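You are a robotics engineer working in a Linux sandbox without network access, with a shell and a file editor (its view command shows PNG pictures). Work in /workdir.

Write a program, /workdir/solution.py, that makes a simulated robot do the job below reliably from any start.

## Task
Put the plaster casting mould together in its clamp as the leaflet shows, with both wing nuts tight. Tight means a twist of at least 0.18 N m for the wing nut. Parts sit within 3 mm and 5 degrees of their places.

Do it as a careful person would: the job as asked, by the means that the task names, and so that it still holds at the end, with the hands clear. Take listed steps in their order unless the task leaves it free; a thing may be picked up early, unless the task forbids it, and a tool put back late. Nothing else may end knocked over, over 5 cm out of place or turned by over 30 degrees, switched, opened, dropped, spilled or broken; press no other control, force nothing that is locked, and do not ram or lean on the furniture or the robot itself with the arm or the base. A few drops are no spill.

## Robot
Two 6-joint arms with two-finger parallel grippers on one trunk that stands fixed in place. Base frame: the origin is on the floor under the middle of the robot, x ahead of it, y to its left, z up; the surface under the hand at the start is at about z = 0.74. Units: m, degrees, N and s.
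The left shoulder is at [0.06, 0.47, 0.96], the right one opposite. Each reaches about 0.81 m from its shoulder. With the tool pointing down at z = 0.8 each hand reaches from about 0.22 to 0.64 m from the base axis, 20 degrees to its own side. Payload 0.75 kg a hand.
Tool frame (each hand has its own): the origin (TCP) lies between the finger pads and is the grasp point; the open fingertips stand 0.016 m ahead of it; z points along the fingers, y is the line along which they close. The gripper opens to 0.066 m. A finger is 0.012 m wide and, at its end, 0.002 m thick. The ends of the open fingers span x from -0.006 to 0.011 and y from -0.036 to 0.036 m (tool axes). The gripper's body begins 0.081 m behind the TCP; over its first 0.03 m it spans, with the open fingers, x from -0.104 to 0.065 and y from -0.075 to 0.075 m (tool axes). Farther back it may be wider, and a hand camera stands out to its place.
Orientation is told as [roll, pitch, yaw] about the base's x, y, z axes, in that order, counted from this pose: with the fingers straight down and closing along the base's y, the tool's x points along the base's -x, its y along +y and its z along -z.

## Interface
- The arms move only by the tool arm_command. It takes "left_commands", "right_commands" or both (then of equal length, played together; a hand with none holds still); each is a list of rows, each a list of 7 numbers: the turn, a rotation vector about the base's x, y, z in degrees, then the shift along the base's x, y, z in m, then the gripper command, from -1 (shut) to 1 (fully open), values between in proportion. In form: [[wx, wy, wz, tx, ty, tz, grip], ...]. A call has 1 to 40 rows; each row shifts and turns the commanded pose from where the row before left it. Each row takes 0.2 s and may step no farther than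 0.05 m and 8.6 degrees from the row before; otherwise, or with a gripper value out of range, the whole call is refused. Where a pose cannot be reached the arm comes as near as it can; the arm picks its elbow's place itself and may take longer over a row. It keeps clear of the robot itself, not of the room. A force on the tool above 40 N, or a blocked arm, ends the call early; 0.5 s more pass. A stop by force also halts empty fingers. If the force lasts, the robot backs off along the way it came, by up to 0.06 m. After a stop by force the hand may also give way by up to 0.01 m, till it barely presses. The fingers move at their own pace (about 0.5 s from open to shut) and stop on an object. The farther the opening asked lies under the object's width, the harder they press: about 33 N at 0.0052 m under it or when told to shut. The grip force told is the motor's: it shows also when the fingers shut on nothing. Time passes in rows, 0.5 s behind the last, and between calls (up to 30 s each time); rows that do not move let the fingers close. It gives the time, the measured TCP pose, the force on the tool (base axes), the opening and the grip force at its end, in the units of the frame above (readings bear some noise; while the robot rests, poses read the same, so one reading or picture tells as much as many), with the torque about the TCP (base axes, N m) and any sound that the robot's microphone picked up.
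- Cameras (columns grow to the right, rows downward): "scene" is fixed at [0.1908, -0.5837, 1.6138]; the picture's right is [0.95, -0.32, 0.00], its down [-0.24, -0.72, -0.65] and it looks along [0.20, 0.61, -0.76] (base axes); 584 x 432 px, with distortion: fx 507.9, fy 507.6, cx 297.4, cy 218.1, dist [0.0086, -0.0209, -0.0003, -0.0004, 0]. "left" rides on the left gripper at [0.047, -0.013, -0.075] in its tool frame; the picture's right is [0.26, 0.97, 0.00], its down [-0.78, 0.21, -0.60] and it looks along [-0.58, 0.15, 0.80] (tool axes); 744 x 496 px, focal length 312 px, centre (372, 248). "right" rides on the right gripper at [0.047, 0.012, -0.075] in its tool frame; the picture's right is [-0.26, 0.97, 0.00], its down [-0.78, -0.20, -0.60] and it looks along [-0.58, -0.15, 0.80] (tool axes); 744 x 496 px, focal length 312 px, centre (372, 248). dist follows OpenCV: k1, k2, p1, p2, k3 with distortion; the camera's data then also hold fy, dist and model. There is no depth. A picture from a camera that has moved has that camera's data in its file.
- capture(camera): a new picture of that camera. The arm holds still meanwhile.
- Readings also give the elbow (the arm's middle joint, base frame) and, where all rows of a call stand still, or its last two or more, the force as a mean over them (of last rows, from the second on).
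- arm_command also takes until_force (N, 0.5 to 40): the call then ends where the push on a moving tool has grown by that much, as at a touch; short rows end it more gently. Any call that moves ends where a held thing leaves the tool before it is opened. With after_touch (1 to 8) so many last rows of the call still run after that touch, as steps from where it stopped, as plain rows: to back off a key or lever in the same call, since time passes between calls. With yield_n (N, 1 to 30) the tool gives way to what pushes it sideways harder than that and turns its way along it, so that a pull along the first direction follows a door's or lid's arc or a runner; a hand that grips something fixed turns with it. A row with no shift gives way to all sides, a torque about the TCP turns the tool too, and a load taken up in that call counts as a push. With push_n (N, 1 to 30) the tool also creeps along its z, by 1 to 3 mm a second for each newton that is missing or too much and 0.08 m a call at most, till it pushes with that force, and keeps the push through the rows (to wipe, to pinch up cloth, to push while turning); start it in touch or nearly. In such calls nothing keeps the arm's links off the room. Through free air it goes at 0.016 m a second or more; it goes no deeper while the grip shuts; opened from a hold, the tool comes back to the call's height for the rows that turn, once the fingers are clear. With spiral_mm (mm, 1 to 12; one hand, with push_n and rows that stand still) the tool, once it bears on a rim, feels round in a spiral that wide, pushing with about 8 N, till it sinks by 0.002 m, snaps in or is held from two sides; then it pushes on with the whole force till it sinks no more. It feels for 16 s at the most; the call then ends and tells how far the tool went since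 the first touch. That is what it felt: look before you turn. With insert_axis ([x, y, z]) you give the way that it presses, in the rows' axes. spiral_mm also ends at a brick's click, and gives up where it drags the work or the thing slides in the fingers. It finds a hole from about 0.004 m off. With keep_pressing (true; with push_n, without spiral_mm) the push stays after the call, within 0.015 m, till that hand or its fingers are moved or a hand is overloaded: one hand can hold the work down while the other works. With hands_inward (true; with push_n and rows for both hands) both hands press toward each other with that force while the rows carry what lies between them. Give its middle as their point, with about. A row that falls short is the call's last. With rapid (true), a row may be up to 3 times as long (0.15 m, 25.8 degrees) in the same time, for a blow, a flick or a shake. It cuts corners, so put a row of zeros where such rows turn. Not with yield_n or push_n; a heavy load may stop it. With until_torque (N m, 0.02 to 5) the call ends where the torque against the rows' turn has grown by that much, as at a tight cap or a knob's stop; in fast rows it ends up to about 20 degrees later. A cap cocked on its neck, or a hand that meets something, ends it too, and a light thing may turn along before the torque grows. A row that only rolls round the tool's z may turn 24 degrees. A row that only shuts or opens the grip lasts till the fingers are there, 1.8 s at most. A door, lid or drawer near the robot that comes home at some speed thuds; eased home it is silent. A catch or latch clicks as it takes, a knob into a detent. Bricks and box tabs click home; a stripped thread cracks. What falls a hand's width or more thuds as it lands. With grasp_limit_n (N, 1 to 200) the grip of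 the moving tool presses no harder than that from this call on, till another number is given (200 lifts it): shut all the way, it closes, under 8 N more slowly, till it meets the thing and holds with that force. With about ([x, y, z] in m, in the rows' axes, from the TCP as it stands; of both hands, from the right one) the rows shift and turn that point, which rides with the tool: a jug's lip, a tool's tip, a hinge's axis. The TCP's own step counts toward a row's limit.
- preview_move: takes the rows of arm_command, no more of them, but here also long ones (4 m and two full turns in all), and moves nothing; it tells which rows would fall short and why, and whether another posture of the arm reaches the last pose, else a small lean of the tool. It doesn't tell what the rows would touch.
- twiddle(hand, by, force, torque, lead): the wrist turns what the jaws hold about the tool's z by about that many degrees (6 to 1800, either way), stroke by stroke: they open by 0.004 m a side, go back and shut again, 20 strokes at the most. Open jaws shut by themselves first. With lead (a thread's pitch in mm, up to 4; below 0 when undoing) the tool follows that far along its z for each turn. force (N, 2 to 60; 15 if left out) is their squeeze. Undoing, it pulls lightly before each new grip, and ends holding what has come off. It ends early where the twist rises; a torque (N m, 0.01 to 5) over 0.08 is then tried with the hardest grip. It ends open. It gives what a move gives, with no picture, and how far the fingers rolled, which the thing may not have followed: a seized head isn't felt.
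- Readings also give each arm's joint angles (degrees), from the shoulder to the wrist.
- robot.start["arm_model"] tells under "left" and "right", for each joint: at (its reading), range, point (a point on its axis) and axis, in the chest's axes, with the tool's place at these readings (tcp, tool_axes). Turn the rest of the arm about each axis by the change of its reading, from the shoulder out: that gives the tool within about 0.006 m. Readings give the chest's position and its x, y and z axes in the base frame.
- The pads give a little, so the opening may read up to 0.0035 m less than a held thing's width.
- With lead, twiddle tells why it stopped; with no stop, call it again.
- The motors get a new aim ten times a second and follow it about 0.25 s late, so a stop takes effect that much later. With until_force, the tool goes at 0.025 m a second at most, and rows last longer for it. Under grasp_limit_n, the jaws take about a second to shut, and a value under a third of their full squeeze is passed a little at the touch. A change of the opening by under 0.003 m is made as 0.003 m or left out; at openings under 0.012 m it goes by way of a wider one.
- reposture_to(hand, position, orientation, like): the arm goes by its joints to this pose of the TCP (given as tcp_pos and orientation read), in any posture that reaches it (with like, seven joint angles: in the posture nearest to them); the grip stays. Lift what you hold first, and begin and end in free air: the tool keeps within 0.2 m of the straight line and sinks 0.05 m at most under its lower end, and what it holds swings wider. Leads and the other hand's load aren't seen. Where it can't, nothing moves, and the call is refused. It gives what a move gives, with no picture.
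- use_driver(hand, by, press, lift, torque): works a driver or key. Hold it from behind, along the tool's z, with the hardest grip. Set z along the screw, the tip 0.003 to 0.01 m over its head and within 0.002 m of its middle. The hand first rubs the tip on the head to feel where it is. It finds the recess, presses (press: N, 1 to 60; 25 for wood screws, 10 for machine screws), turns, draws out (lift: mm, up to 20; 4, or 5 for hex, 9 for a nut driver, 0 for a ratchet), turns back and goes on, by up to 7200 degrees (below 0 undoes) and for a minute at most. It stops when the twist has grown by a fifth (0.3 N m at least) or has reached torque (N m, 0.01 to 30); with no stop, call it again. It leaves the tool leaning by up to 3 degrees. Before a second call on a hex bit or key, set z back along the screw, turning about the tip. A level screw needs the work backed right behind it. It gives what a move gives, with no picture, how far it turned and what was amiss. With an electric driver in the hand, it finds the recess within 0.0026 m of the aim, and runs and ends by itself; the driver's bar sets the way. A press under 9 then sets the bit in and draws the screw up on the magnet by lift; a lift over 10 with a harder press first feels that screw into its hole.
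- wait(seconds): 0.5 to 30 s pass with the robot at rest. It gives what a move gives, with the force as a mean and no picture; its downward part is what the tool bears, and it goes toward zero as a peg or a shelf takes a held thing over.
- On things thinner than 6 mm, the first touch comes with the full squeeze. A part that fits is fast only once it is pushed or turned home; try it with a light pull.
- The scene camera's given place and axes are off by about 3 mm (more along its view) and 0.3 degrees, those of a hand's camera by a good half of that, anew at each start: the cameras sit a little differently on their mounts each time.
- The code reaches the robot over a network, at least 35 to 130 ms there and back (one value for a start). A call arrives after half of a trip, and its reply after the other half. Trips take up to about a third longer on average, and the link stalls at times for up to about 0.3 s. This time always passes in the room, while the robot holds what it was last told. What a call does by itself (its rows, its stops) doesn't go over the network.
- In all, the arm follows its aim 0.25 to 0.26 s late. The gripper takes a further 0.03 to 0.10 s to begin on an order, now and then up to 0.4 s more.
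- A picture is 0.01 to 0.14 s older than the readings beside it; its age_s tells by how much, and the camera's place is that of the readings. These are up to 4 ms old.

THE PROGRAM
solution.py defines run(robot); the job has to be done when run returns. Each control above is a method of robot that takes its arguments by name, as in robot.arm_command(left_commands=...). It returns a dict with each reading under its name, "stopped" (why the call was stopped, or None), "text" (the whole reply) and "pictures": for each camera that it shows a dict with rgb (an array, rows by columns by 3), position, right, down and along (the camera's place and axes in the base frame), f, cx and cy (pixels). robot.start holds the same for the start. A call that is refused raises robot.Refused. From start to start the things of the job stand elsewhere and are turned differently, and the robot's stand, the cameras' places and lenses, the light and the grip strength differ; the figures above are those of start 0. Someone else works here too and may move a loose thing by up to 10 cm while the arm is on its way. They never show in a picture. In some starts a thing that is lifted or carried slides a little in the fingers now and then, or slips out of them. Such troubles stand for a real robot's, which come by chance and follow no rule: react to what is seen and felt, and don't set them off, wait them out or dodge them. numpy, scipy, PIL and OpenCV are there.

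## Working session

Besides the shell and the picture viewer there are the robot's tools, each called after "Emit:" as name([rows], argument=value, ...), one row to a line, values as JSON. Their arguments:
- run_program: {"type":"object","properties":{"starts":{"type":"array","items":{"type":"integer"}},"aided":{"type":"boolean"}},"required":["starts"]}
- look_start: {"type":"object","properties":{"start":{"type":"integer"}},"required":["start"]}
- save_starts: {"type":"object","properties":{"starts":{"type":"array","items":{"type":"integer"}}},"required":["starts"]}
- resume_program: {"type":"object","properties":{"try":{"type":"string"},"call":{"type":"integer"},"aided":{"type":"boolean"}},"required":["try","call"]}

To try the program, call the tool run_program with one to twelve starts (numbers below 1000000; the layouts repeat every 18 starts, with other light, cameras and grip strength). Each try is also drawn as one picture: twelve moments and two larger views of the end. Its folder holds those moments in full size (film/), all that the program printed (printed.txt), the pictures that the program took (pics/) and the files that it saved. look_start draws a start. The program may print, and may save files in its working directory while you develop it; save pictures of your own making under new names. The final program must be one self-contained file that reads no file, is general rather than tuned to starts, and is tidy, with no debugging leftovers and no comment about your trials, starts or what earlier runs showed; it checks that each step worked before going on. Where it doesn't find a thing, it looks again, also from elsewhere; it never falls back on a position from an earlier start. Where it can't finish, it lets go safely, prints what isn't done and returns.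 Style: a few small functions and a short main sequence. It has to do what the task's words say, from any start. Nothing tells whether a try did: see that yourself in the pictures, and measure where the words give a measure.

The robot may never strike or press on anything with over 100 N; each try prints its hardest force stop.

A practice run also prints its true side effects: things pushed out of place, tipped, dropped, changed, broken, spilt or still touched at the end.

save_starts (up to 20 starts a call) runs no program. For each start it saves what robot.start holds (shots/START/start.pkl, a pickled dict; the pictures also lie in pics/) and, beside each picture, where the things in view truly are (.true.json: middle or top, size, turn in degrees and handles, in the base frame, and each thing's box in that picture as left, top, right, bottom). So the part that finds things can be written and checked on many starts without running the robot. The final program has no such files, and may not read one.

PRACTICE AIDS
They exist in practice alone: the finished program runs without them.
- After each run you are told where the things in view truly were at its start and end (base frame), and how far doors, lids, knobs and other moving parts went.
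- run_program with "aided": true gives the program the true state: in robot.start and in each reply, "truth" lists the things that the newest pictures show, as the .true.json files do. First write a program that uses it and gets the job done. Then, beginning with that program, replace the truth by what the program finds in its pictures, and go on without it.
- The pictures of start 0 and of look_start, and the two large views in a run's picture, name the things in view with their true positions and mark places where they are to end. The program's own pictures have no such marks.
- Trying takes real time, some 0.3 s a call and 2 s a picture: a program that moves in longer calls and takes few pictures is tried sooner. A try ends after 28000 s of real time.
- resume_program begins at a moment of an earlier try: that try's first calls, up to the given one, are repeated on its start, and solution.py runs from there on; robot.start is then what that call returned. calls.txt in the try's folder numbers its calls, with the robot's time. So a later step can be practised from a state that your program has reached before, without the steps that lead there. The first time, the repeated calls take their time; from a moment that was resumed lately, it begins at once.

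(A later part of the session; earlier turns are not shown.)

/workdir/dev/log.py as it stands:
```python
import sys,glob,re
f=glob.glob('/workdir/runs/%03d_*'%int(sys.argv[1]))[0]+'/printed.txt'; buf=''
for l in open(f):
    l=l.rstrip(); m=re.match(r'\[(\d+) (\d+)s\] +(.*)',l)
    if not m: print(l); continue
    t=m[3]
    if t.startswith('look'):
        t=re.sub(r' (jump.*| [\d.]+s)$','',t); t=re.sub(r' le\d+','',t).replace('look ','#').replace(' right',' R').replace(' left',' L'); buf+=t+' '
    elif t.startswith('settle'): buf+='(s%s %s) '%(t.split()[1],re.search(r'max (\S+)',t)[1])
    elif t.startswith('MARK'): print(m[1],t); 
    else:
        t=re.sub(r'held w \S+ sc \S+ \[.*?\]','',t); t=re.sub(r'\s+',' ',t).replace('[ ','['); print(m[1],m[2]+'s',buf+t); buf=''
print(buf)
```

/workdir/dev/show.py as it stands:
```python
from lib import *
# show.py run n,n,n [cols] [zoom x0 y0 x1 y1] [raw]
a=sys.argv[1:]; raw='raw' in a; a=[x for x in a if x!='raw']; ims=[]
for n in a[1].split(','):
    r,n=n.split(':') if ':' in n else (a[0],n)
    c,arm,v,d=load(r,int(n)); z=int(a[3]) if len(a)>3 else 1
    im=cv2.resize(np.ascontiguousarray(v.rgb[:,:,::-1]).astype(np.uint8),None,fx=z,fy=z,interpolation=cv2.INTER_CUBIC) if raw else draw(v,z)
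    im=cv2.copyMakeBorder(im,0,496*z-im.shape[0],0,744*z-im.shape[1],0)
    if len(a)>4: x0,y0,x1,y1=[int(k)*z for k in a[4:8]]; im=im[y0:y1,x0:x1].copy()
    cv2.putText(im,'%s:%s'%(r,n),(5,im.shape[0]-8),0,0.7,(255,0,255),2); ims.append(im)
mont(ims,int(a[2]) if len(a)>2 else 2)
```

```bash
cd /workdir; python dev/log.py 21 | cut -c1-200
```

```text
379 0s left 5
383 611s #1 L cl83 co99 ba58 nu89 gap 8.05 yaw 1 0.88714457 [(0.864, 90.0, 0), (0.888, -44.0, 0), (0.888, 92.0, 0)]
389 621s (s3 0.7) end w 26.6 roll 110.5 lag [0.1 -2.1 0.3 -0.1 -0.9 -0.9] F [-8.1, 6.1, -2.9] T 0.10
391 622s #2 L cl76 co99 ba54 nu70 gap 7.56 yaw 173 0.6961447 [(0.864, 90.0, 0), (0.888, -44.0, 0), (0.887, -96.0, 0)]
395 630s (s1 0.3) end w 25.8 roll 118.9 lag [0.4 -1.4 0.6 -0. -0.6 -0.6] F [-5.7, 6.1, -0.4] T 0.15
397 632s #3 L cl73 co99 ba42 nu55 gap 7.06 yaw 159 0.5450026 [(0.864, 90.0, 0), (0.888, -44.0, 0), (0.886, 70.0, 0)]
403 641s (s3 0.6) end w 26.2 roll 132.3 lag [-0.1 -1.7 0.7 -0.2 -0.7 -1. ] F [-4.3, 3.0, -0.5] T 0.13
405 643s #4 L cl50 co96 ba25 nu60 nu60 gap 6.44 yaw 148 0.6027649 [(0.864, 90.0, 0), (0.888, -44.0, 0), (0.886, -122.0, 0)]
410 652s (s2 1.0) end w 26.2 roll 144.3 lag [0.3 -2.3 0.7 0.2 -0.9 -0.9] F [2.3, -2.5, -0.1] T 0.10
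412 653s #5 L cl64 co96 ba32 nu78 gap 5.74 yaw 139 0.78340656 [(0.864, 90.0, 0), (0.888, -44.0, 0), (0.885, 49.0, 0)]
416 660s (s1 1.1) end w 26.2 roll 152.8 lag [0. -1.6 0.8 0.1 -0.7 -0.6] F [-2.8, 1.8, 3.0] T 0.15
418 662s #6 L cl78 ba32 nu82 gap 5.12 yaw 128 0.8153762 [(0.864, 90.0, 0), (0.888, -44.0, 0), (0.884, -142.0, 0)]
424 672s (s3 0.6) end w 26.2 roll 163.8 lag [0.8 -1.4 0.6 0.3 -0.1 -0.6] F [4.6, -2.7, 2.3] T 0.11
426 674s #7 L cl69 ba38 nu86 gap 4.55 yaw 114 0.8555065 [(0.864, 90.0, 0), (0.888, -44.0, 0), (0.884, 24.0, 0)]
432 682s (s3 1.0) end w 26.6 roll 164.3 lag [0.1 -1.7 0.8 -0. -1. -0.7] F [0.0, -0.3, 1.8] T 0.08
434 684s #8 L cl68 co100 ba35 nu47 gap 3.98 yaw 128 0.46679837 [(0.864, 90.0, 0), (0.888, -44.0, 0), (0.883, -161.0, 0)]
441 694s (s4 1.1) end w 25.8 roll 163.3 lag [0.1 -1.6 0.7 -0.1 -0.5 -1. ] F [-5.6, 3.7, 0.1] T 0.09
443 695s #9 L cl72 ba34 nu50 gap 3.35 yaw 129 0.4950732 [(0.864, 90.0, 0), (0.888, -44.0, 0), (0.882, 22.0, 0)]
449 705s (s3 0.9) end w 25.8 roll 162.6 lag [-0.1 -1.4 0.3 -0. -0.9 -0.8] F [-10.1, 7.5, -1.3] T 0.11
451 706s #10 L cl71 ba38 nu82 gap 2.85 yaw 114 0.8185699 [(0.864, 90.0, 0), (0.888, -44.0, 0), (0.882, -155.0, 0)]
457 715s (s3 0.5) end w 25.8 roll 164.1 lag [0.4 -1.6 0.8 0.3 -0.3 -0.9] F [0.4, -0.2, 0.0] T 0.09
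459 716s #11 L cl71 ba35 nu75 gap 2.20 yaw 114 0.749264 [(0.864, 90.0, 0), (0.888, -44.0, 0), (0.881, 24.0, 0)]
463 724s (s1 1.2) end w 25.8 roll 164.1 lag [0.1 -1.8 0.5 0.1 -0.1 -0.9] F [4.5, -3.4, 0.7] T 0.08
465 725s #12 L cl68 ba35 nu72 gap 1.33 yaw 114 0.7223424 [(0.864, 90.0, 0), (0.888, -44.0, 0), (0.881, -156.0, 0)]
469 733s (s1 0.8) end w 26.2 roll 164.1 lag [0.5 -1.9 0.8 0.1 -0.1 -0.9] F [-1.2, 1.4, -1.5] T 0.13
471 734s #13 L cl63 ba39 nu83 gap 0.69 yaw 115 0.82605714 [(0.865, 90.0, 1), (0.888, -44.0, 0), (0.88, 25.0, 0)]
479 745s (s5 1.2) end w 26.6 roll 109.8 lag [0.2 -1.8 0.5 -0. -0.7 -0.5] F [-7.5, 6.6, -1.2] T 0.13
481 746s #14 L cl68 co99 ba68 nu62 gap 0.32 yaw 170 0.61530274 [(0.866, 90.0, 2), (0.888, -44.0, 0), (0.879, -100.0, 0)]
482 748s right 5
485 757s #15 R cl79 fo48 co96 ba74 nu83 gap 7.75 yaw 45 0.8282423 [(0.866, 90.0, 2), (0.888, -44.0, 0), (0.879, -100.0, 0)]
490 764s (s2 0.5) end w 25.8 roll 151.1 lag [-0.2 -1.9 -0.3 -0. -0.3 0.8] F [5.3, 5.9, 1.0] T 0.12
492 766s #16 R cl65 co99 ba23 nu82 gap 7.23 yaw 38 0.8233061 [(0.866, 90.0, 2), (0.887, 128.0, 0), (0.879, -100.0, 0)]
498 775s (s3 1.0) end w 25.8 roll 158.0 lag [0.1 -1.2 0.2 0.1 -0.4 0.9] F [2.1, 0.5, 0.8] T 0.14
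500 776s #17 R cl73 co95 ba18 nu82 gap 6.60 yaw 29 0.81533235 [(0.866, 90.0, 2), (0.886, -61.0, 0), (0.879, -100.0, 0)]
507 786s (s4 1.4) end w 26.2 roll 164.2 lag [0. -1.2 -0.5 0. 0.4 0.8] F [1.9, 2.4, -1.0] T 0.11
509 787s #18 R cl80 co97 ba18 nu83 gap 5.80 yaw 18 0.83068585 [(0.866, 90.0, 2), (0.886, 108.0, 0), (0.879, -100.0, 0)]
518 799s (s6 0.9) end w 26.2 roll 164.6 lag [-0.2 -1.1 -0. 0. -0.6 0.4] F [-2.7, -2.3, 2.3] T 0.07
520 800s #19 R cl65 co100 ba27 nu75 gap 5.21 yaw 26 0.7482208 [(0.866, 90.0, 2), (0.885, -64.0, 0), (0.879, -100.0, 0)]
527 810s (s4 0.5) end w 25.8 roll 164.1 lag [-0.1 -1.2 -0.1 0. 0. 0.9] F [0.6, -0.1, 0.6] T 0.08
529 811s #20 R cl77 co93 ba23 nu79 gap 4.75 yaw 23 0.7884693 [(0.865, 90.0, 2), (0.884, 112.0, 0), (0.879, -100.0, 0)]
536 820s (s4 1.3) end w 25.8 roll 164.1 lag [-0.2 -1.3 -0. 0.1 -0.6 0.9] F [-4.3, -2.8, -0.5] T 0.09
538 822s #21 R cl78 ba12 nu75 gap 4.13 yaw 22 0.7480916 [(0.865, 90.0, 1), (0.884, -68.0, 0), (0.879, -100.0, 0)]
545 832s (s4 1.1) end w 25.8 roll 164.1 lag [-0. -1.4 0.1 0. -0. 0.9] F [4.3, 4.6, 1.6] T 0.11
547 833s #22 R cl70 co85 ba25 nu82 gap 3.73 yaw 23 0.82391715 [(0.865, 90.0, 1), (0.883, 113.0, 0), (0.879, -100.0, 0)]
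554 843s (s4 1.0) end w 26.2 roll 164.4 lag [0.1 -1.3 -0.7 0.2 -0.5 0.6] F [1.3, 0.0, 0.0] T 0.15
556 844s #23 R cl77 co89 ba26 nu81 gap 3.28 yaw 24 0.812211 [(0.865, 90.0, 1), (0.883, -66.0, 0), (0.879, -100.0, 0)]
562 853s (s3 1.0) end w 26.6 roll 163.9 lag [0.1 -1.2 -1. 0.2 -0.9 1.1] F [-0.3, -2.0, -0.1] T 0.19
564 854s #24 R cl78 co100 ba20 nu71 gap 2.72 yaw 22 0.71395516 [(0.864, 90.0, 1), (0.882, 111.0, 0), (0.88, -100.0, 0)]
569 863s (s2 1.0) end w 26.2 roll 164.0 lag [-0.1 -1.2 -0.1 0.3 -0.8 1. ] F [-6.2, -5.8, 0.3] T 0.24
571 864s #25 R cl77 co95 ba28 nu81 gap 2.26 yaw 27 0.8111419 [(0.864, 90.0, 1), (0.881, -63.0, 0), (0.88, -100.0, 0)]
579 876s (s5 1.1) STOPPED stopped in row 8 (right hand): the torque grew by the amount asked; the commanded pose is now the measured one
579 876s end w 26.2 roll 113.1 lag [0. 0. 0. 0. 0. 0.] F [-2.8, -2.0, -1.1] T -0.08
581 877s #26 R cl94 co100 ba92 nu90 gap 1.22 yaw 74 0.8957198 [(0.864, 90.0, 0), (0.881, 164.0, 0), (0.88, -100.0, 0)]
589 887s (s5 1.0) STOPPED stopped in row 4 (right hand): the torque grew by the amount asked; the commanded pose is now the measured one
589 887s end w 26.2 roll -40.3 lag [0. 0. 0. 0. 0. 0.] F [-5.3, -5.0, -1.2] T -0.05
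591 888s #27 R cl82 co98 ba75 nu84 nu55 gap 0.78 yaw 39 0.8353489 [(0.864, 90.0, 0), (0.881, 129.0, 0), (0.88, -100.0, 0)]
598 895s (s4 0.7) STOPPED stopped in row 5 (right hand): the torque grew by the amount asked; the commanded pose is now the measured one
598 895s end w 26.2 roll 4.5 lag [0. 0. 0. 0. 0. 0.] F [5.4, 5.2, 1.5] T -0.07
600 896s #28 R cl94 co94 ba76 nu82 gap 0.67 yaw 179 0.8171114 [(0.864, 90.0, 0), (0.881, 89.0, 0), (0.88, -100.0, 0)]
605 903s (s2 0.6) end w 25.5 roll 125.3 lag [-2.1 -1.7 3.2 0.7 -4.5 0.3] F [-13.1, -9.2, -0.8] T 0.03
607 904s #29 R cl96 co100 ba93 nu46 gap 0.30 yaw 72 0.4617296 [(0.864, 90.0, 0), (0.881, 80.0, 0), (0.88, -100.0, 0)]
608 MARK snug
612 920s #30 L cl93 co97 ba89 nu55 gap 0.29 yaw 2 0.5483527 [(0.864, 90.0, 0), (0.881, 79.0, 0), (0.88, -100.0, 0)]
617 926s (s1 0.2) step w 27.4 roll -69.7 lag [0.1 -2.4 0.3 0.2 0.1 -0.6] F [6.4, -5.4, -4.2] T 0.20
618 927s step w 28.5 roll -66.3 lag [0.2 -2.5 0.5 0.1 0. -2.3] F [7.3, -7.7, -2.2] T 0.98
621 929s #31 L cl78 ba84 nu93 gap 0.46 yaw 170 0.93438804 [(0.864, 90.0, 0), (0.881, 79.0, 0), (0.88, -100.0, 0)]
625 940s #32 R cl89 co100 ba84 nu40 gap 0.30 yaw 72 0.39947888 [(0.864, 90.0, 0), (0.881, 79.0, 0), (0.88, -100.0, 0)]
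632 947s (s3 0.7) step w 25.5 roll -54.9 lag [-0.3 -2.1 -0.4 0.1 0.1 0.4] F [7.0, 8.6, 0.0] T 0.09
633 948s step w 25.5 roll -50.2 lag [-0.3 -2.1 -0.2 0.1 -0.4 0.7] F [0.7, 0.5, -1.7] T 0.08
634 949s step w 25.5 roll -45.1 lag [-0.3 -2. -0.4 0.1 0.1 0.5] F [8.4, 8.4, -0.6] T 0.05
635 950s step w 25.5 roll -40.0 lag [-0.3 -2.1 -0.3 -0. 0. 0.4] F [4.5, 4.3, -0.1] T 0.11
636 950s step w 25.5 roll -34.9 lag [-0.3 -2.1 -0.2 0.1 -0.5 0.3] F [1.0, 0.9, -1.8] T 0.09
637 951s step w 25.5 roll -29.8 lag [-0.2 -2.1 -0.2 0.1 -0.1 0.3] F [4.6, 4.8, -1.0] T 0.08
638 952s step w 25.5 roll -24.9 lag [-0.2 -2. -0.3 0.1 0.1 0.4] F [8.6, 8.7, -0.3] T 0.06
639 953s step w 25.5 roll -19.9 lag [-0.3 -2. -0.3 0.1 -0.3 0.4] F [2.3, 1.9, -2.5] T 0.10
640 953s step w 25.5 roll -14.9 lag [-0.2 -1.9 -0.5 -0. -0.2 0.4] F [1.0, 1.4, -1.4] T 0.08
641 954s step w 25.5 roll -9.9 lag [-0.2 -2. -0.4 -0. -0.2 0.4] F [3.7, 2.8, -0.6] T 0.08
642 955s step w 25.5 roll -4.9 lag [-0.3 -1.9 -0.4 0.1 -0.4 0.4] F [-4.2, -3.6, -2.6] T 0.09
643 956s step w 25.5 roll 0.1 lag [-0.2 -1.9 -0.4 0.1 0.2 0.4] F [8.1, 7.9, 0.6] T 0.04
644 956s step w 25.5 roll 5.0 lag [-0.2 -1.9 -0.1 0. -0.3 0.4] F [1.8, 0.9, -0.3] T 0.08
645 957s step w 25.5 roll 10.1 lag [-0.2 -1.9 -0.2 -0.1 -0.3 0.4] F [-2.6, -3.1, -2.7] T 0.11
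646 958s step w 25.5 roll 15.1 lag [-0.3 -1.9 -0.1 0.1 -0.2 0.3] F [1.5, 0.6, -0.5] T 0.07
647 959s step w 25.5 roll 19.9 lag [-0.1 -1.9 -0.1 0.1 -0.4 0.6] F [-1.4, -2.2, -2.1] T 0.09
648 960s step w 25.8 roll 24.6 lag [-0. -1.9 -0.1 0. -0.3 0.9] F [-0.6, -0.8, -4.0] T 0.27
649 960s step w 26.2 roll 29.0 lag [-0. -1.8 -0.2 0.1 -0.2 1.5] F [-1.4, -1.8, -3.9] T 0.62
652 962s #33 R cl91 co100 ba56 nu87 gap 0.32 yaw 166 0.86914766 [(0.864, 90.0, 0), (0.881, 76.0, 0), (0.88, -100.0, 0)]
653 MARK round
656 973s #34 L cl86 co99 ba87 nu82 gap 0.34 yaw 173 0.8193251 [(0.864, 90.0, 0), (0.881, 76.0, 0), (0.88, -100.0, 0)]
662 980s (s2 1.2) step w 29.3 roll -63.6 lag [0.7 -2.4 0.2 -0.1 0. -3. ] F [4.6, -5.1, -6.7] T 1.52
665 982s #35 L cl76 ba69 nu94 gap 0.32 yaw 168 0.9371455 [(0.864, 90.0, 0), (0.881, 76.0, 0), (0.88, -102.0, 0)]
669 993s #36 R cl84 co96 ba87 nu79 gap 0.23 yaw 167 0.7943003 [(0.864, 90.0, 0), (0.881, 76.0, 0), (0.88, -102.0, 0)]
676 1000s (s3 0.8) step w 26.2 roll 30.0 lag [0. -1.9 -0.5 0.1 -0.3 0.6] F [2.7, 1.9, -0.1] T 0.23
677 1001s step w 26.2 roll 34.8 lag [0. -1.6 -0.9 0.1 -0.2 0.8] F [5.4, 5.4, 1.7] T 0.27
678 1002s step w 27.0 roll 39.6 lag [-0. -1.6 -0.9 0. -0.5 1. ] F [0.7, 0.7, 1.0] T 0.30
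679 1003s step w 27.4 roll 44.8 lag [-0.1 -1.6 -0.9 0.1 -0.8 0.8] F [-1.9, -1.7, -1.3] T 0.27
680 1004s step w 27.4 roll 49.3 lag [-0.2 -1.6 -0.8 -0.1 -1. 1.2] F [-4.1, -3.3, 0.3] T 0.33
681 1004s step w 27.4 roll 54.5 lag [-0.3 -1.6 -1. -0.1 -1.1 1. ] F [-3.8, -1.9, 2.0] T 0.31
682 1005s step w 26.2 roll 59.9 lag [-0.5 -1.6 -0.9 -0.2 -1.3 0.7] F [-9.4, -7.2, -1.8] T 0.21
683 1006s step w 24.7 roll 64.8 lag [-0.6 -1.6 -1. -0.4 -1.1 0.7] F [-3.2, 0.5, 1.3] T 0.14
684 1007s step w 24.7 roll 70.1 lag [-0.8 -1.6 -0.9 -0.4 -1.1 0.5] F [-4.8, -2.0, -1.0] T 0.17
685 1008s step w 24.7 roll 74.8 lag [-0.9 -1.7 -0.8 -0.7 -1.2 0.7] F [-4.7, 0.2, 0.8] T 0.13
686 1008s step w 24.7 roll 80.1 lag [-1.1 -1.6 -0.9 -0.6 -1. 0.5] F [-10.2, -5.6, -1.9] T 0.16
687 1009s step w 24.3 roll 85.0 lag [-1.3 -1.6 -0.9 -0.5 -0.8 0.5] F [-0.8, 5.0, 3.2] T 0.19
688 1010s step w 24.7 roll 89.9 lag [-1.4 -1.5 -1. -0.7 -0.8 0.6] F [-5.0, 0.2, -1.6] T 0.13
689 1011s step w 24.7 roll 94.9 lag [-1.5 -1.6 -0.8 -0.6 -0.7 0.7] F [-6.7, 0.1, -0.7] T 0.15
690 1011s step w 25.1 roll 99.9 lag [-1.6 -1.6 -0.8 -0.9 -0.7 0.6] F [-8.4, -2.3, -2.1] T 0.17
691 1012s step w 24.7 roll 104.9 lag [-1.7 -1.6 -0.8 -0.9 -0.5 0.7] F [-1.1, 5.4, 1.1] T 0.12
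692 1013s step w 25.1 roll 109.8 lag [-1.8 -1.5 -0.8 -0.9 -0.4 0.7] F [-8.8, -3.6, -3.6] T 0.14
693 1014s step w 25.1 roll 114.8 lag [-1.8 -1.6 -0.5 -0.9 -0.6 0.7] F [-7.1, -1.0, -1.5] T 0.16
694 1015s step w 25.1 roll 119.7 lag [-1.9 -1.6 -0.5 -1. -0.3 0.9] F [-4.8, 3.0, -2.6] T 0.16
695 1015s step w 25.5 roll 124.7 lag [-2. -1.6 -0.4 -1. -0.5 0.8] F [-7.2, -1.2, -2.2] T 0.14
698 1019s #37 R cl97 co100 nu45 gap -0.10 yaw 72 0.44588742 [(0.864, 90.0, 0), (0.881, 74.0, 0), (0.88, -102.0, 0)]
699 MARK round
702 1032s #38 L cl80 co85 ba94 nu85 gap 0.34 yaw 171 0.8501061 [(0.864, 90.0, 0), (0.881, 73.0, 0), (0.88, -102.0, 0)]
708 1040s (s2 0.5) step w 28.9 roll -61.7 lag [0.4 -2. -0.5 0.1 0.5 -3.5] F [5.8, -7.6, -5.0] T 1.52
711 1042s #39 L cl76 ba69 nu95 gap 0.22 yaw 166 0.95084584 [(0.864, 90.0, 0), (0.881, 73.0, 0), (0.88, -104.0, 0)]
715 1052s #40 R cl93 co98 ba87 nu40 gap -0.10 yaw 72 0.40066528 [(0.864, 90.0, 0), (0.881, 73.0, 0), (0.88, -104.0, 0)]
720 1059s (s1 0.6) step w 25.8 roll -55.0 lag [0.2 -2. -0.7 0.1 -0. 0.4] F [1.3, 1.5, -2.5] T 0.06
721 1059s step w 25.8 roll -50.3 lag [0.2 -2. -0.7 0.1 0.1 0.7] F [6.2, 4.9, -0.8] T 0.08
722 1060s step w 25.8 roll -45.1 lag [0.2 -1.9 -0.8 0.1 0.2 0.6] F [1.7, 1.1, -1.5] T 0.06
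723 1061s step w 25.8 roll -40.3 lag [0.1 -1.9 -0.7 0.1 0.4 0.7] F [9.3, 8.6, -0.4] T 0.07
724 1062s step w 25.8 roll -35.3 lag [0.1 -1.9 -0.8 0. 0. 0.7] F [3.6, 2.8, -0.7] T 0.08
725 1062s step w 25.8 roll -30.0 lag [0.1 -1.9 -0.7 0.1 0.2 0.5] F [7.0, 6.7, -2.4] T 0.09
726 1063s step w 25.8 roll -25.4 lag [0.1 -1.9 -0.8 0. -0.2 0.8] F [1.3, 1.3, -3.4] T 0.07
727 1064s step w 25.8 roll -20.1 lag [0.1 -1.8 -0.8 -0. -0. 0.6] F [1.4, 1.4, -0.6] T 0.07
728 1065s step w 25.8 roll -15.3 lag [0.1 -1.8 -0.9 0. 0.1 0.8] F [0.8, 1.0, -0.9] T 0.05
729 1066s step w 25.8 roll -10.2 lag [0.1 -1.9 -0.6 0. -0.1 0.7] F [4.1, 2.7, -0.7] T 0.07
730 1066s step w 25.8 roll -5.2 lag [0.1 -1.8 -0.7 0.2 -0.2 0.6] F [1.9, 1.5, -1.2] T 0.08
731 1067s step w 25.8 roll -0.3 lag [0.1 -1.7 -0.9 -0.1 -0. 0.7] F [4.3, 3.2, -0.4] T 0.11
732 1068s step w 25.8 roll 4.6 lag [0.1 -1.8 -0.7 -0.1 -0.1 0.8] F [1.2, 2.2, -1.9] T 0.10
733 1068s step w 25.8 roll 9.8 lag [0.1 -1.8 -0.8 0.1 0.2 0.6] F [3.0, 1.1, -1.5] T 0.08
734 1069s step w 25.8 roll 14.5 lag [0.1 -1.7 -0.7 -0.1 -0.1 1. ] F [-5.2, -5.4, -1.7] T 0.07
735 1070s step w 25.8 roll 20.0 lag [0.1 -1.7 -0.5 0.2 -0.1 0.4] F [3.2, 1.9, -0.3] T 0.07
736 1071s step w 25.8 roll 24.6 lag [0.1 -1.7 -0.5 0. -0.1 0.8] F [3.5, 3.3, -1.2] T 0.10
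737 1072s step w 25.8 roll 29.5 lag [0.1 -1.7 -0.6 -0. 0. 0.9] F [3.1, 2.0, -1.4] T 0.11
738 1072s step w 26.6 roll 33.7 lag [0. -1.7 -0.6 0.1 0. 1.8] F [1.3, -0.4, -2.7] T 0.60
741 1074s #41 R cl94 ba54 nu86 gap 0.10 yaw 161 0.8557908 [(0.864, 90.0, 0), (0.881, 71.0, 0), (0.88, -104.0, 0)]
742 MARK round
```

```bash
cd /workdir/dev; python show.py 21 8,9,29,32,22,5 3 2 220 130 560 400
```

```text
(no output)
```

View /tmp/a.png

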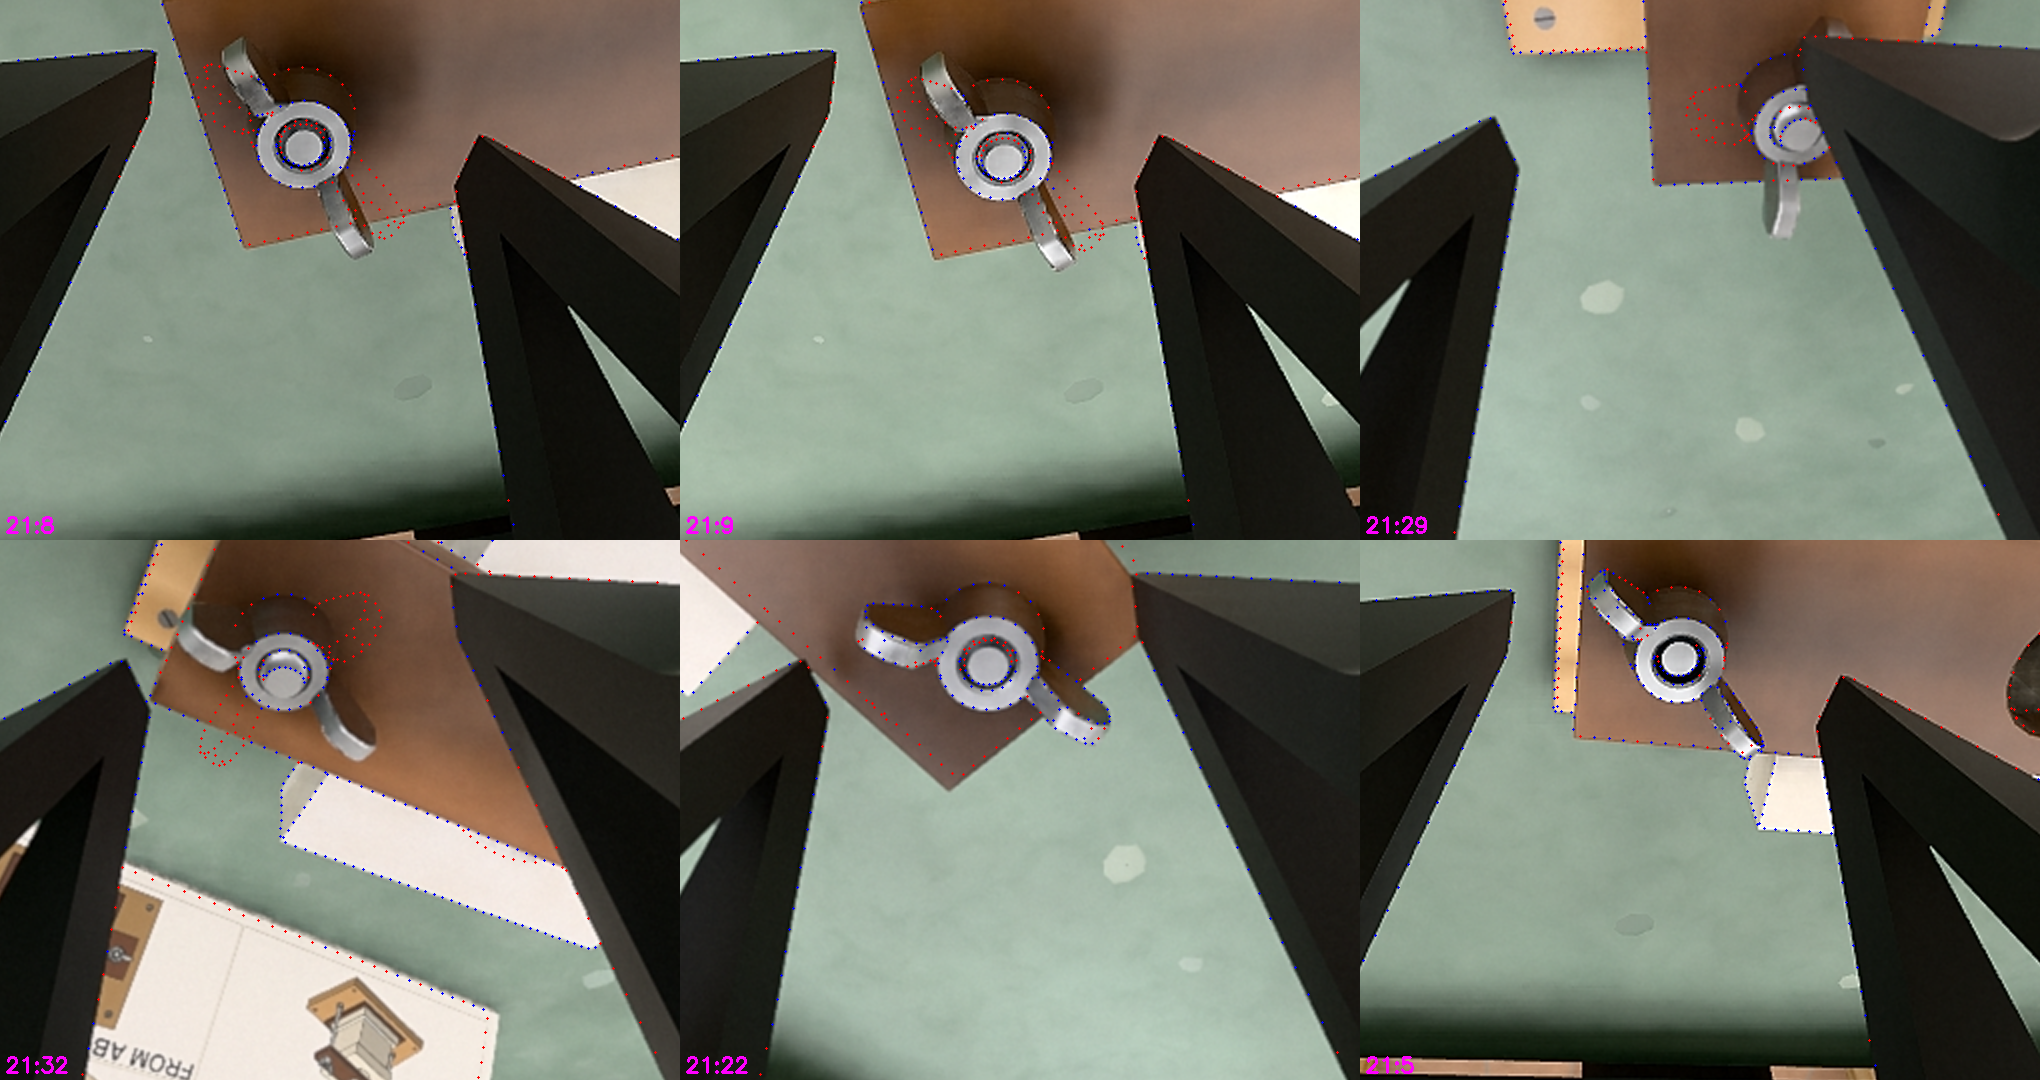

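```bash
cd /workdir; python dev/log.py 17 | cut -c1-330
```

```text
20 MARK surveyed
20 60s #1 scene cl84 fo87 co98 ba86 si98 si94 si97 si85 nu86 nu80 #2 L cl94 ba59 si100 si94 si96 nu84 nu98 #3 L cl93 fo95 ba?47 si100 si94 nu87 #4 L cl88 ba? si97 si98 si99 nu74 nu96 #5 R cl92 ba74 si86 si93 #6 R cl94 fo94 co89 ba80 si96 si100 si93 #7 R cl95 ba?49 si98 si84 si83 nu82 #8 scene cl85 fo91 co99 ba87 si98 si96 si97 s
28 72s #9 L cl93 fo100 si94 si97 nu72 (s1 1.7) #10 L cl95 fo100 si91 si95 nu75 (s1 0.5) #11 L fo87 si86 si93 nu66  err [-1.9 -1.4 -0.3]
28 72s PICK True w 41.0 in hand [-0.2 -0.1 -1.2 -0.2 -0.1 0.1] score 0.873172
28 72s PLACE foot foot [0. 0. 18. 0. 0. 90.] cost 0.0
32 83s #12 L cl98 fo84 si93 #13 R cl64 fo75 ba?5 nu64  off [-1.7 2.6 15.2] rot [1. 0.8 0.5] err [-2.5 -1.3 0.7]
35 86s (s1 1.0) #14 L cl97 fo88 ba? si92 #15 R cl70 fo76 ba?5 nu74  off [-0.3 0.2 13.1] rot [0.4 0.1 -0.4] err [-2.4 -0.1 -0.4]
45 94s (s7 1.4) #16 L cl97 fo86 ba? si89 #17 R cl75 fo91 ba?5 nu74  off [-1. 0.5 3.8] rot [0.1 0.1 -0.4] err [-2.3 -0.4 0.3]
48 97s #18 L cl97 fo86 ba? si93 #19 R cl73 fo98 ba?6 nu68  off [0.5 -0.3 1.6] rot [0.2 0. -0.2] err [-2.9 -0.1 0.1]
51 100s #20 L cl96 fo86 ba? si91 #21 R cl76 fo96 ba?8 nu74  off [0.7 -0.7 0.1] rot [-0.1 -0. -0. ] err [-2.8 0.7 0.6]
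55 105s #22 L cl76 fo73 ba? si97 si98 nu90 #23 R cl76 fo98 ba?6 nu70 PLACED foot off [-0.7 -0.1 0. 0. 0. -90. ] score 0.97538674
55 MARK placed
55 105s PLAN side at [439.4 -289.9 35. ] right t30 s0 l0 w15 cost 3.2 seat margin 5 0.8s
64 124s #24 R ba? si100 nu90 (s1 2.3) #25 R ba? si100 nu89 (s1 1.1) #26 R ba? si83 nu91  err [-4.7 0.1 -0.7]
64 124s PICK True w 16.7 in hand [-2.4 1. 1.5 2.3 3.8 -3.9] score 0.8295734
64 124s PLACE side back side [0. 0. 14. 0. 0. -90.] cost 0.0
69 139s #27 R cl69 fo70 ba? si76 #28 L cl80 fo87 ba? si92 nu94  off [2.9 -5.3 18.5] rot [-3.5 1.5 0.5] err [-2.6 1.8 0.4]
72 141s (s1 2.5) #29 R cl69 fo72 ba? si81 si?4 #30 L cl83 fo90 ba? si97 si? nu86  off [6.1 1.5 13.6] rot [-0.4 0. 0.3] err [-1.9 2. 0.6]
77 147s (s2 1.1) #31 R cl73 fo75 ba? si83 si? #32 L cl76 fo72 ba? si96 si? nu93  off [4.7 -1.2 6.2] rot [0.4 -0.7 -0.3] err [-1.5 1.7 0.2]
80 150s #33 R cl74 fo74 ba? si80 si?39 #34 L cl82 fo78 ba? si99 si? nu90  off [-1.2 1.1 5.7] rot [0.1 -0.2 0.5] err [-2.1 1.3 0.7]
83 153s #35 R cl69 fo63 ba? si75 si?45 #36 L cl82 fo90 ba? si93 si? nu90  off [-2.2 0.8 12.3] rot [1. 0. 0.4] err [-2.3 1.7 -0.7]
87 158s (s2 1.0) #37 R cl64 fo40 ba? si79 si?4 #38 L cl91 fo93 ba? si95 si? nu94  off [8.7 -0.6 13.3] rot [-0.3 -0.8 -0.1] err [-1.9 2.1 0.3]
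91 163s (s1 0.7) #39 R cl65 fo42 ba? si74 si?45 #40 L cl89 fo93 ba? si100 si? nu92  off [-0.2 1.6 3. ] rot [0.6 0.4 -0.4] err [-2. 1.6 0. ]
94 166s #41 R cl64 fo61 ba? si76 si?42 #42 L cl89 fo92 ba? si78 si? nu94  off [-1.7 0.7 2.7] rot [0.3 1.3 -0.1] err [-2.3 2.6 2.6]
98 172s #43 R cl68 fo67 ba? si? #44 L cl91 fo92 ba? si99 si? nu97 PLACED side off [-0.2 0.6 0. 0. 0. -0.4] score 0.9929922
98 MARK placed
98 172s PLAN side at [314.9 -46.2 35. ] right t40 s0 l0 w15 cost 3.5 seat margin 5 0.3s
109 189s #45 R cl85 ba? si? si100 nu78 (s2 1.3) #46 R cl73 ba? si? si93 nu81 (s2 0.6) #47 R ba? si? si95 nu67  err [-2.9 1.1 -1.9]
109 189s PICK True w 18.2 in hand [-0.4 -2.2 1.9 -5.7 -0.6 5.7] score 0.9517132
109 189s PLACE side left side [0. 0. 14. 0. 0. 0.] cost 0.0
115 213s #48 R cl79 ba66 si97 si? si64 #49 L cl75 si100 si53 nu81  off [-6.8 10.9 21.6] rot [0.5 0.8 -0.5] err [-0.9 2.2 -0.4]
119 216s (s2 2.5) #50 R cl77 fo90 ba56 si100 si47 #51 L cl79 si100 si61 nu77  off [0.6 2.9 12.1] rot [-0.7 -0.1 0.2] err [-1.3 2.3 0.1]
123 220s (s1 0.7) #52 R cl76 fo90 ba58 si52 #53 L cl78 si100 si71 nu75  off [-0.5 0.4 -0.1] rot [1. -0.2 0.8] err [-2. 1.6 -0.1]
126 222s #54 R cl76 fo93 ba55 si49 #55 L cl80 si100 si71 nu82  off [-0.2 0.4 0.3] rot [0.6 0.3 0.1] err [-1.4 2.5 0.3]
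130 226s #56 R cl81 fo95 ba71 si97 si98 #57 L cl79 si100 si69 nu80 PLACED side off [-0. -0.7 0. 0. -0. 0. ] score 0.6875
130 MARK placed
130 226s PLAN side at [618.6 -155.7 35. ] right t25 s0 l5 w15 cost 7.3 SPOT margin 5 2.7s
143 258s #58 R cl73 si96 nu91 (s2 2.0) #59 R cl74 si98 nu93 (s3 0.7) #60 R cl70 si87  err [-1. 2.2 0.9]
143 258s PICK True w 16.3 in hand [-1.3 -1.8 -0.3 -4.3 -0.5 1.7] score 0.8657284
143 258s PLACE side spot [458.9 -234.9 0. -0. -0. -120. ] cost 3.2
146 268s #61 R si94 nu85 nu91  off [1.4 2.5 24.6] rot [1.1 -0.6 0.2] err [-2. 0.8 -0.4]
148 270s (s1 1.0) #62 R si91 nu86 nu98  off [-0.9 -0.5 7.7] rot [0.1 0.1 0. ] err [-2.9 1.4 -0.3]
153 275s (s1 1.6) #63 R si100 nu86 nu84 PLACED side off [-1.8 0.9 -0. -0. -0. -0.1] score 1.0
153 MARK placed
153 275s PLAN side at [486.6 -248.9 35. ] right t-15 s0 l0 w15 cost 0.7 seat margin 5 0.1s
162 286s #64 R cl86 si94 si100 nu90 nu91 (s1 2.4) #65 R si93 si98 nu90 (s2 1.1) #66 R si97 nu89 nu100  err [-2.8 1. 0.1]
162 286s PICK True w 16.0 in hand [0.7 -0.4 -0.7 0.1 0.4 -0.2] score 0.96848714
162 286s PLACE side right side [0. 0. 14. 0. 0. 180.] cost 0.0
166 298s #67 R cl76 si81 nu90 #68 L cl75 si90 si83 nu88  off [-0.3 -8.1 23.8] rot [-0.1 0. -0.2] err [-1.6 2.9 0.8]
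170 301s (s2 2.6) #69 R cl79 si82 nu89 #70 L cl77 si93 si96 nu88  off [-0.7 -2.1 13. ] rot [0.6 0.4 -0.1] err [-1.9 2.5 0. ]
174 304s (s1 1.5) #71 R cl80 si86 nu92 #72 L cl74 si89 si96 nu88  off [0.5 -1.2 1.9] rot [-0.6 -0.1 0.3] err [-2. 2.2 -0.1]
177 306s #73 R cl85 si82 nu89 #74 L cl78 si86 si97 nu88  off [1.2 0.4 0.3] rot [-0.4 0.1 0.1] err [-1.3 2.7 0.3]
181 310s #75 R cl84 si98 nu92 #76 L cl75 si84 si96 nu87 PLACED side off [-0.3 -0. 0. 0. 0. 0. ] score 0.9639644
181 MARK placed
181 310s PLAN side at [610.6 77.3 35. ] left t-20 s0 l-20 w15 cost 11.2 SPOT margin 5 1.9s
191 331s #77 L cl66 si93 (s2 1.5) #78 L cl57 si95 (s1 1.1) #79 L si16  err [-2.7 4.7 5.9]
191 331s PICK True w 15.6 in hand [2.6 2. -3.1 14.8 -4.6 -6.1] score 0.883556
191 331s PLACE side spot [350.1 -50. 0. 0. 0. 90. ] cost 3.0
194 342s #80 L cl82 si72  off [-2.3 -5.7 26.8] rot [-0.7 0.1 -0.9] err [-1.2 2.7 7.8]
198 345s (s3 2.2) #81 L cl74 si71  off [-3.4 -0.1 10.2] rot [-0.2 0.5 -0.2] err [-2.1 3. 8.2]
205 352s (s5 2.5) TEXT left hand out of reach, approached as far as the arm can: row 1 (row 1: the arm can't take that pose from this posture; short by 0.0 m and 4.0 degrees)
207 354s #82 L cl57 si86 nu83 PLACED side off [-3.3 -0.8 0. -0. -0. -3.2] score 0.85849035
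207 MARK placed
207 354s PLAN side at [320.8 -51.6 35. ] left t-15 s0 l0 w15 cost 0.5 seat margin 5 0.3s
218 364s #83 L cl77 si100 nu90 (s2 2.4) #84 L cl82 nu80 (s3 1.6) #85 L cl78  err [-0.8 1.2 0.2]
218 364s PICK True w 16.0 in hand [0.9 -0.1 -0.5 -0.3 0.2 -0. ] score None
218 364s PLACE side front side [0. 0. 14. 0. 0. 90.] cost 0.0
222 374s #86 L cl71 si100 nu77 #87 R cl79 co100 ba?33  off [-11.6 4.6 29.4] rot [-0.3 -0.3 0.9] err [-0.5 1.8 0.4]
226 377s (s2 1.3) #88 L cl65 fo25 ba? si59 nu76 #89 R cl79 co100 ba?31  off [-7.5 -2.1 12.9] rot [1.1 -0.6 1.8] err [-1.8 -0.8 -0.1]
233 383s (s4 1.9) #90 L cl88 ba? si51 nu86 #91 R cl80 co100 ba?33  off [-0.9 -1.6 3.1] rot [-0. 0.5 0.1] err [-2.8 -0.5 -0.9]
236 386s #92 L cl83 ba? nu76 #93 R cl80 co100 ba?35  off [1.7 -3.9 0.2] rot [-0.3 -0.1 0.3] err [-1.7 -1.6 0.2]
240 391s #94 L cl98 fo98 ba? si100 nu74 #95 R cl79 co100 ba?32 PLACED side off [-0. -0. 0. 0. 0. -0.] score None
240 MARK placed
240 391s PLAN collar at [364.5 447.8 11. ] left t-15 s0 l0 w24 cost 1.3 seat margin 5 0.2s
252 417s #96 L co72 ba? (s2 1.5) #97 L co69 ba? (s1 1.3) #98 L co84 ba?  err [-3.1 0.6 0.4]
252 417s PICK True w 24.7 in hand [0.4 0.7 0.3 1.4 0. -1.6] score 0.8380216
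252 417s PLACE collar collar [0. 0. 78. -0. -0. -90.] cost 0.0
257 432s #99 L cl99 co87 ba? nu88 #100 R cl83 co95 ba?  off [-2.6 -0.7 19.9] rot [0.4 0.5 -0.8] err [-2.1 2.3 0.9]
260 434s (s1 2.5) #101 L cl71 co88 ba? nu80 #102 R cl81 co93 ba?  off [0.6 -1.3 17.7] rot [0. -0.2 -0.3] err [-2.1 1.8 0.7]
268 440s (s5 1.0) #103 L cl71 ba? nu85 #104 R cl80 co86 ba?  off [0.6 -1.1 4.3] rot [-0.3 -1. -0. ] err [-2.2 1.9 0.3]
271 442s #105 L cl72 ba? nu79 #106 R cl78 co81 ba?  off [0.3 1.4 0.9] rot [0.4 -0.1 -0. ] err [-2.4 2.4 -0.1]
274 444s #107 L cl71 ba? nu78 #108 R cl82 co83 ba?  off [2.1 -0.6 0.1] rot [-0. -0.4 0.1] err [-1.7 2.4 0.1]
278 449s #109 L cl79 fo23 co100 ba? nu67 #110 R cl72 co82 ba? PLACED collar off [0.3 0.7 0. 0. -0. 90.1] score 0.8220935
278 MARK placed
281 459s #111 scene cl78 co98 ba87 nu85 nu79 PLAN bar at [515. 301.3 6. ] left t-25 s0 l0 w50 cost 1.9 seat margin 5 0.4s
290 472s #112 L cl75 co62 ba86 si85 nu70 nu70 (s2 2.4) #113 L cl74 co54 ba82 si89 nu64 nu67 (s1 1.4) #114 L cl69 co68 ba62 si91 nu72 nu61  err [-2.7 3. -0.9]
290 472s PICK True w 49.4 in hand [0.7 -0. 0.4 0.4 0.1 -0.1] score 0.6185736
290 472s PLACE bar bar [0. 0. 118. 0. 0. 180.] cost 0.0
294 481s #115 L ba86 nu94 #116 R cl83 co96 ba73  off [1.9 1.1 42.9] rot [0.5 0.3 0.5] err [-0.9 3.1 -0.1]
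298 484s (s2 2.5) #117 L co100 ba82 nu98 #118 R cl82 co95 ba4  off [-0. 2. 36.2] rot [0.7 -0.3 1.9] err [0.2 4.9 -0.8]
305 489s (s4 1.1) #119 L co88 ba74 nu100 #120 R cl81 ba46  off [-4.4 -0.7 25.8] rot [-0.2 0.8 -2.5] err [-2.1 2.4 -0.2]
308 491s #121 L co98 ba61 nu100 #122 R cl82 ba46  off [-0.7 -0.6 19.1] rot [-4.2 0.1 -0.7] err [-2.5 1.9 0.1]
311 494s #123 L co100 ba71 #124 R cl84 ba44  off [-0.9 -0. -0. ] rot [0. -0.3 0.1] err [-2.7 2. -0. ]
315 499s #125 L co99 ba77 nu66 #126 R cl84 ba57 PLACED bar off [0.7 -0.5 0. 0. 0. -179.9] score 0.56609577
315 MARK placed
315 499s PLAN nut at [355.4 -146.3 10.1] left t-30 s0 l0 w19 cost 3.6 seat margin 5 0.8s
324 516s #127 L cl66 nu71 nu91 (s1 2.3) #128 L nu?48 nu86 (s1 0.8) #129 L cl77 nu? nu90  err [-2.8 1.3 0.7]
324 516s PICK True w 16.0 in hand [-0.5 -0.4 -1.4 -1. 1.1 0.4] score 0.90349436
324 516s PLACE nut left wing nut [0. 85. 137.8 0. 0. 0. ] cost 0.0
328 524s #130 L cl62 co90 ba91 nu? nu90 #131 R cl74 ba62 nu? nu64  off [2.5 4. 30.7] rot [0.1 -0.7 -0.4] err [-2.6 1.9 0.7]
331 527s (s1 2.5) #132 L cl71 co98 nu? nu88 #133 R cl75 ba62 nu? nu62  off [-1.2 -2.2 17.5] rot [-0. -0.1 -0.3] err [-2.2 1.7 0.5]
335 530s (s1 1.1) #134 L cl72 co99 nu? nu88 #135 R cl62 ba57 nu? nu7  off [0.2 -0.7 0.4] rot [-4. 0.3 -2.3] err [-1.6 2. -0.6]
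338 533s #136 L cl81 co97 ba60 nu? nu80 #137 R cl70 ba58 nu? nu46  off [-0.3 -0.6 -0.5] rot [-2.8 1.5 -1.6] err [-2. 1.9 -0.6]
342 539s #138 L cl74 co97 ba80 nu? nu84 #139 R cl72 ba59 nu? nu80 PLACED nut off [-0.1 0.1 0. 0. 0. 0. ] score 0.8002916
342 MARK placed
345 547s #140 scene cl78 co97 ba77 nu83 nu64 PLAN nut at [554.7 -329.9 10.2] right t-5 s0 l0 w38 cost 0.4 seat margin 5 0.1s
354 558s #141 R nu83 (s2 2.3) #142 R nu85 (s1 1.2) #143 R nu83  err [-2.5 0.7 -0.3]
354 558s PICK True w 38.4 in hand [-2. 0. -0.3 0.1 -0.6 -0.1] score 0.82671034
354 558s PLACE nut right wing nut [0. -85. 137.8 0. 0. 45. ] cost 0.0
358 567s #144 R cl94 co96 ba70 nu76 #145 L cl68 ba78 nu44  off [-4.3 2.1 25.6] rot [0.3 -0. 0.4] err [-1.7 2. -0.5]
361 570s (s1 1.9) #146 R cl93 co94 ba65 nu78 #147 L cl67 ba75 nu49  off [0.5 0.8 15.2] rot [-0.3 0.2 -0. ] err [-0.9 1.8 0.2]
366 574s (s2 1.1) #148 R cl88 co95 ba70 nu76 #149 L cl68 ba78 nu49  off [0.4 -0.9 6.5] rot [-0.1 -0.3 -0.3] err [-1.1 2. -0.5]
369 576s #150 R cl89 co96 ba66 nu77 #151 L cl67 ba77 nu51  off [1.1 0.2 5.6] rot [0.5 -0.2 -0.5] err [-1.4 1.9 -0.5]
372 595s #152 R cl91 co95 ba80 nu78 #153 L cl66 ba80 nu48  off [0.8 0.1 -0.5] rot [0.8 -0.1 1. ] err [-0.8 1.7 -0.5]
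375 597s #154 R cl90 co95 ba78 nu77 #155 L cl64 ba79 nu48  off [0.7 -0.1 -0.4] rot [0.3 -0.2 0.4] err [-0.9 1.7 -0.4]
379 602s #156 R cl80 co69 ba77 nu49 #157 L cl66 ba78 nu8 nu43 PLACED nut off [0. 0. 0. -0. 0. -45.] score 0.07895136
379 MARK placed
379 MARK end
```

```bash
cd /workdir/dev; python show.py 17 13,3,122,87,88,52 3
```

```text
(no output)
```

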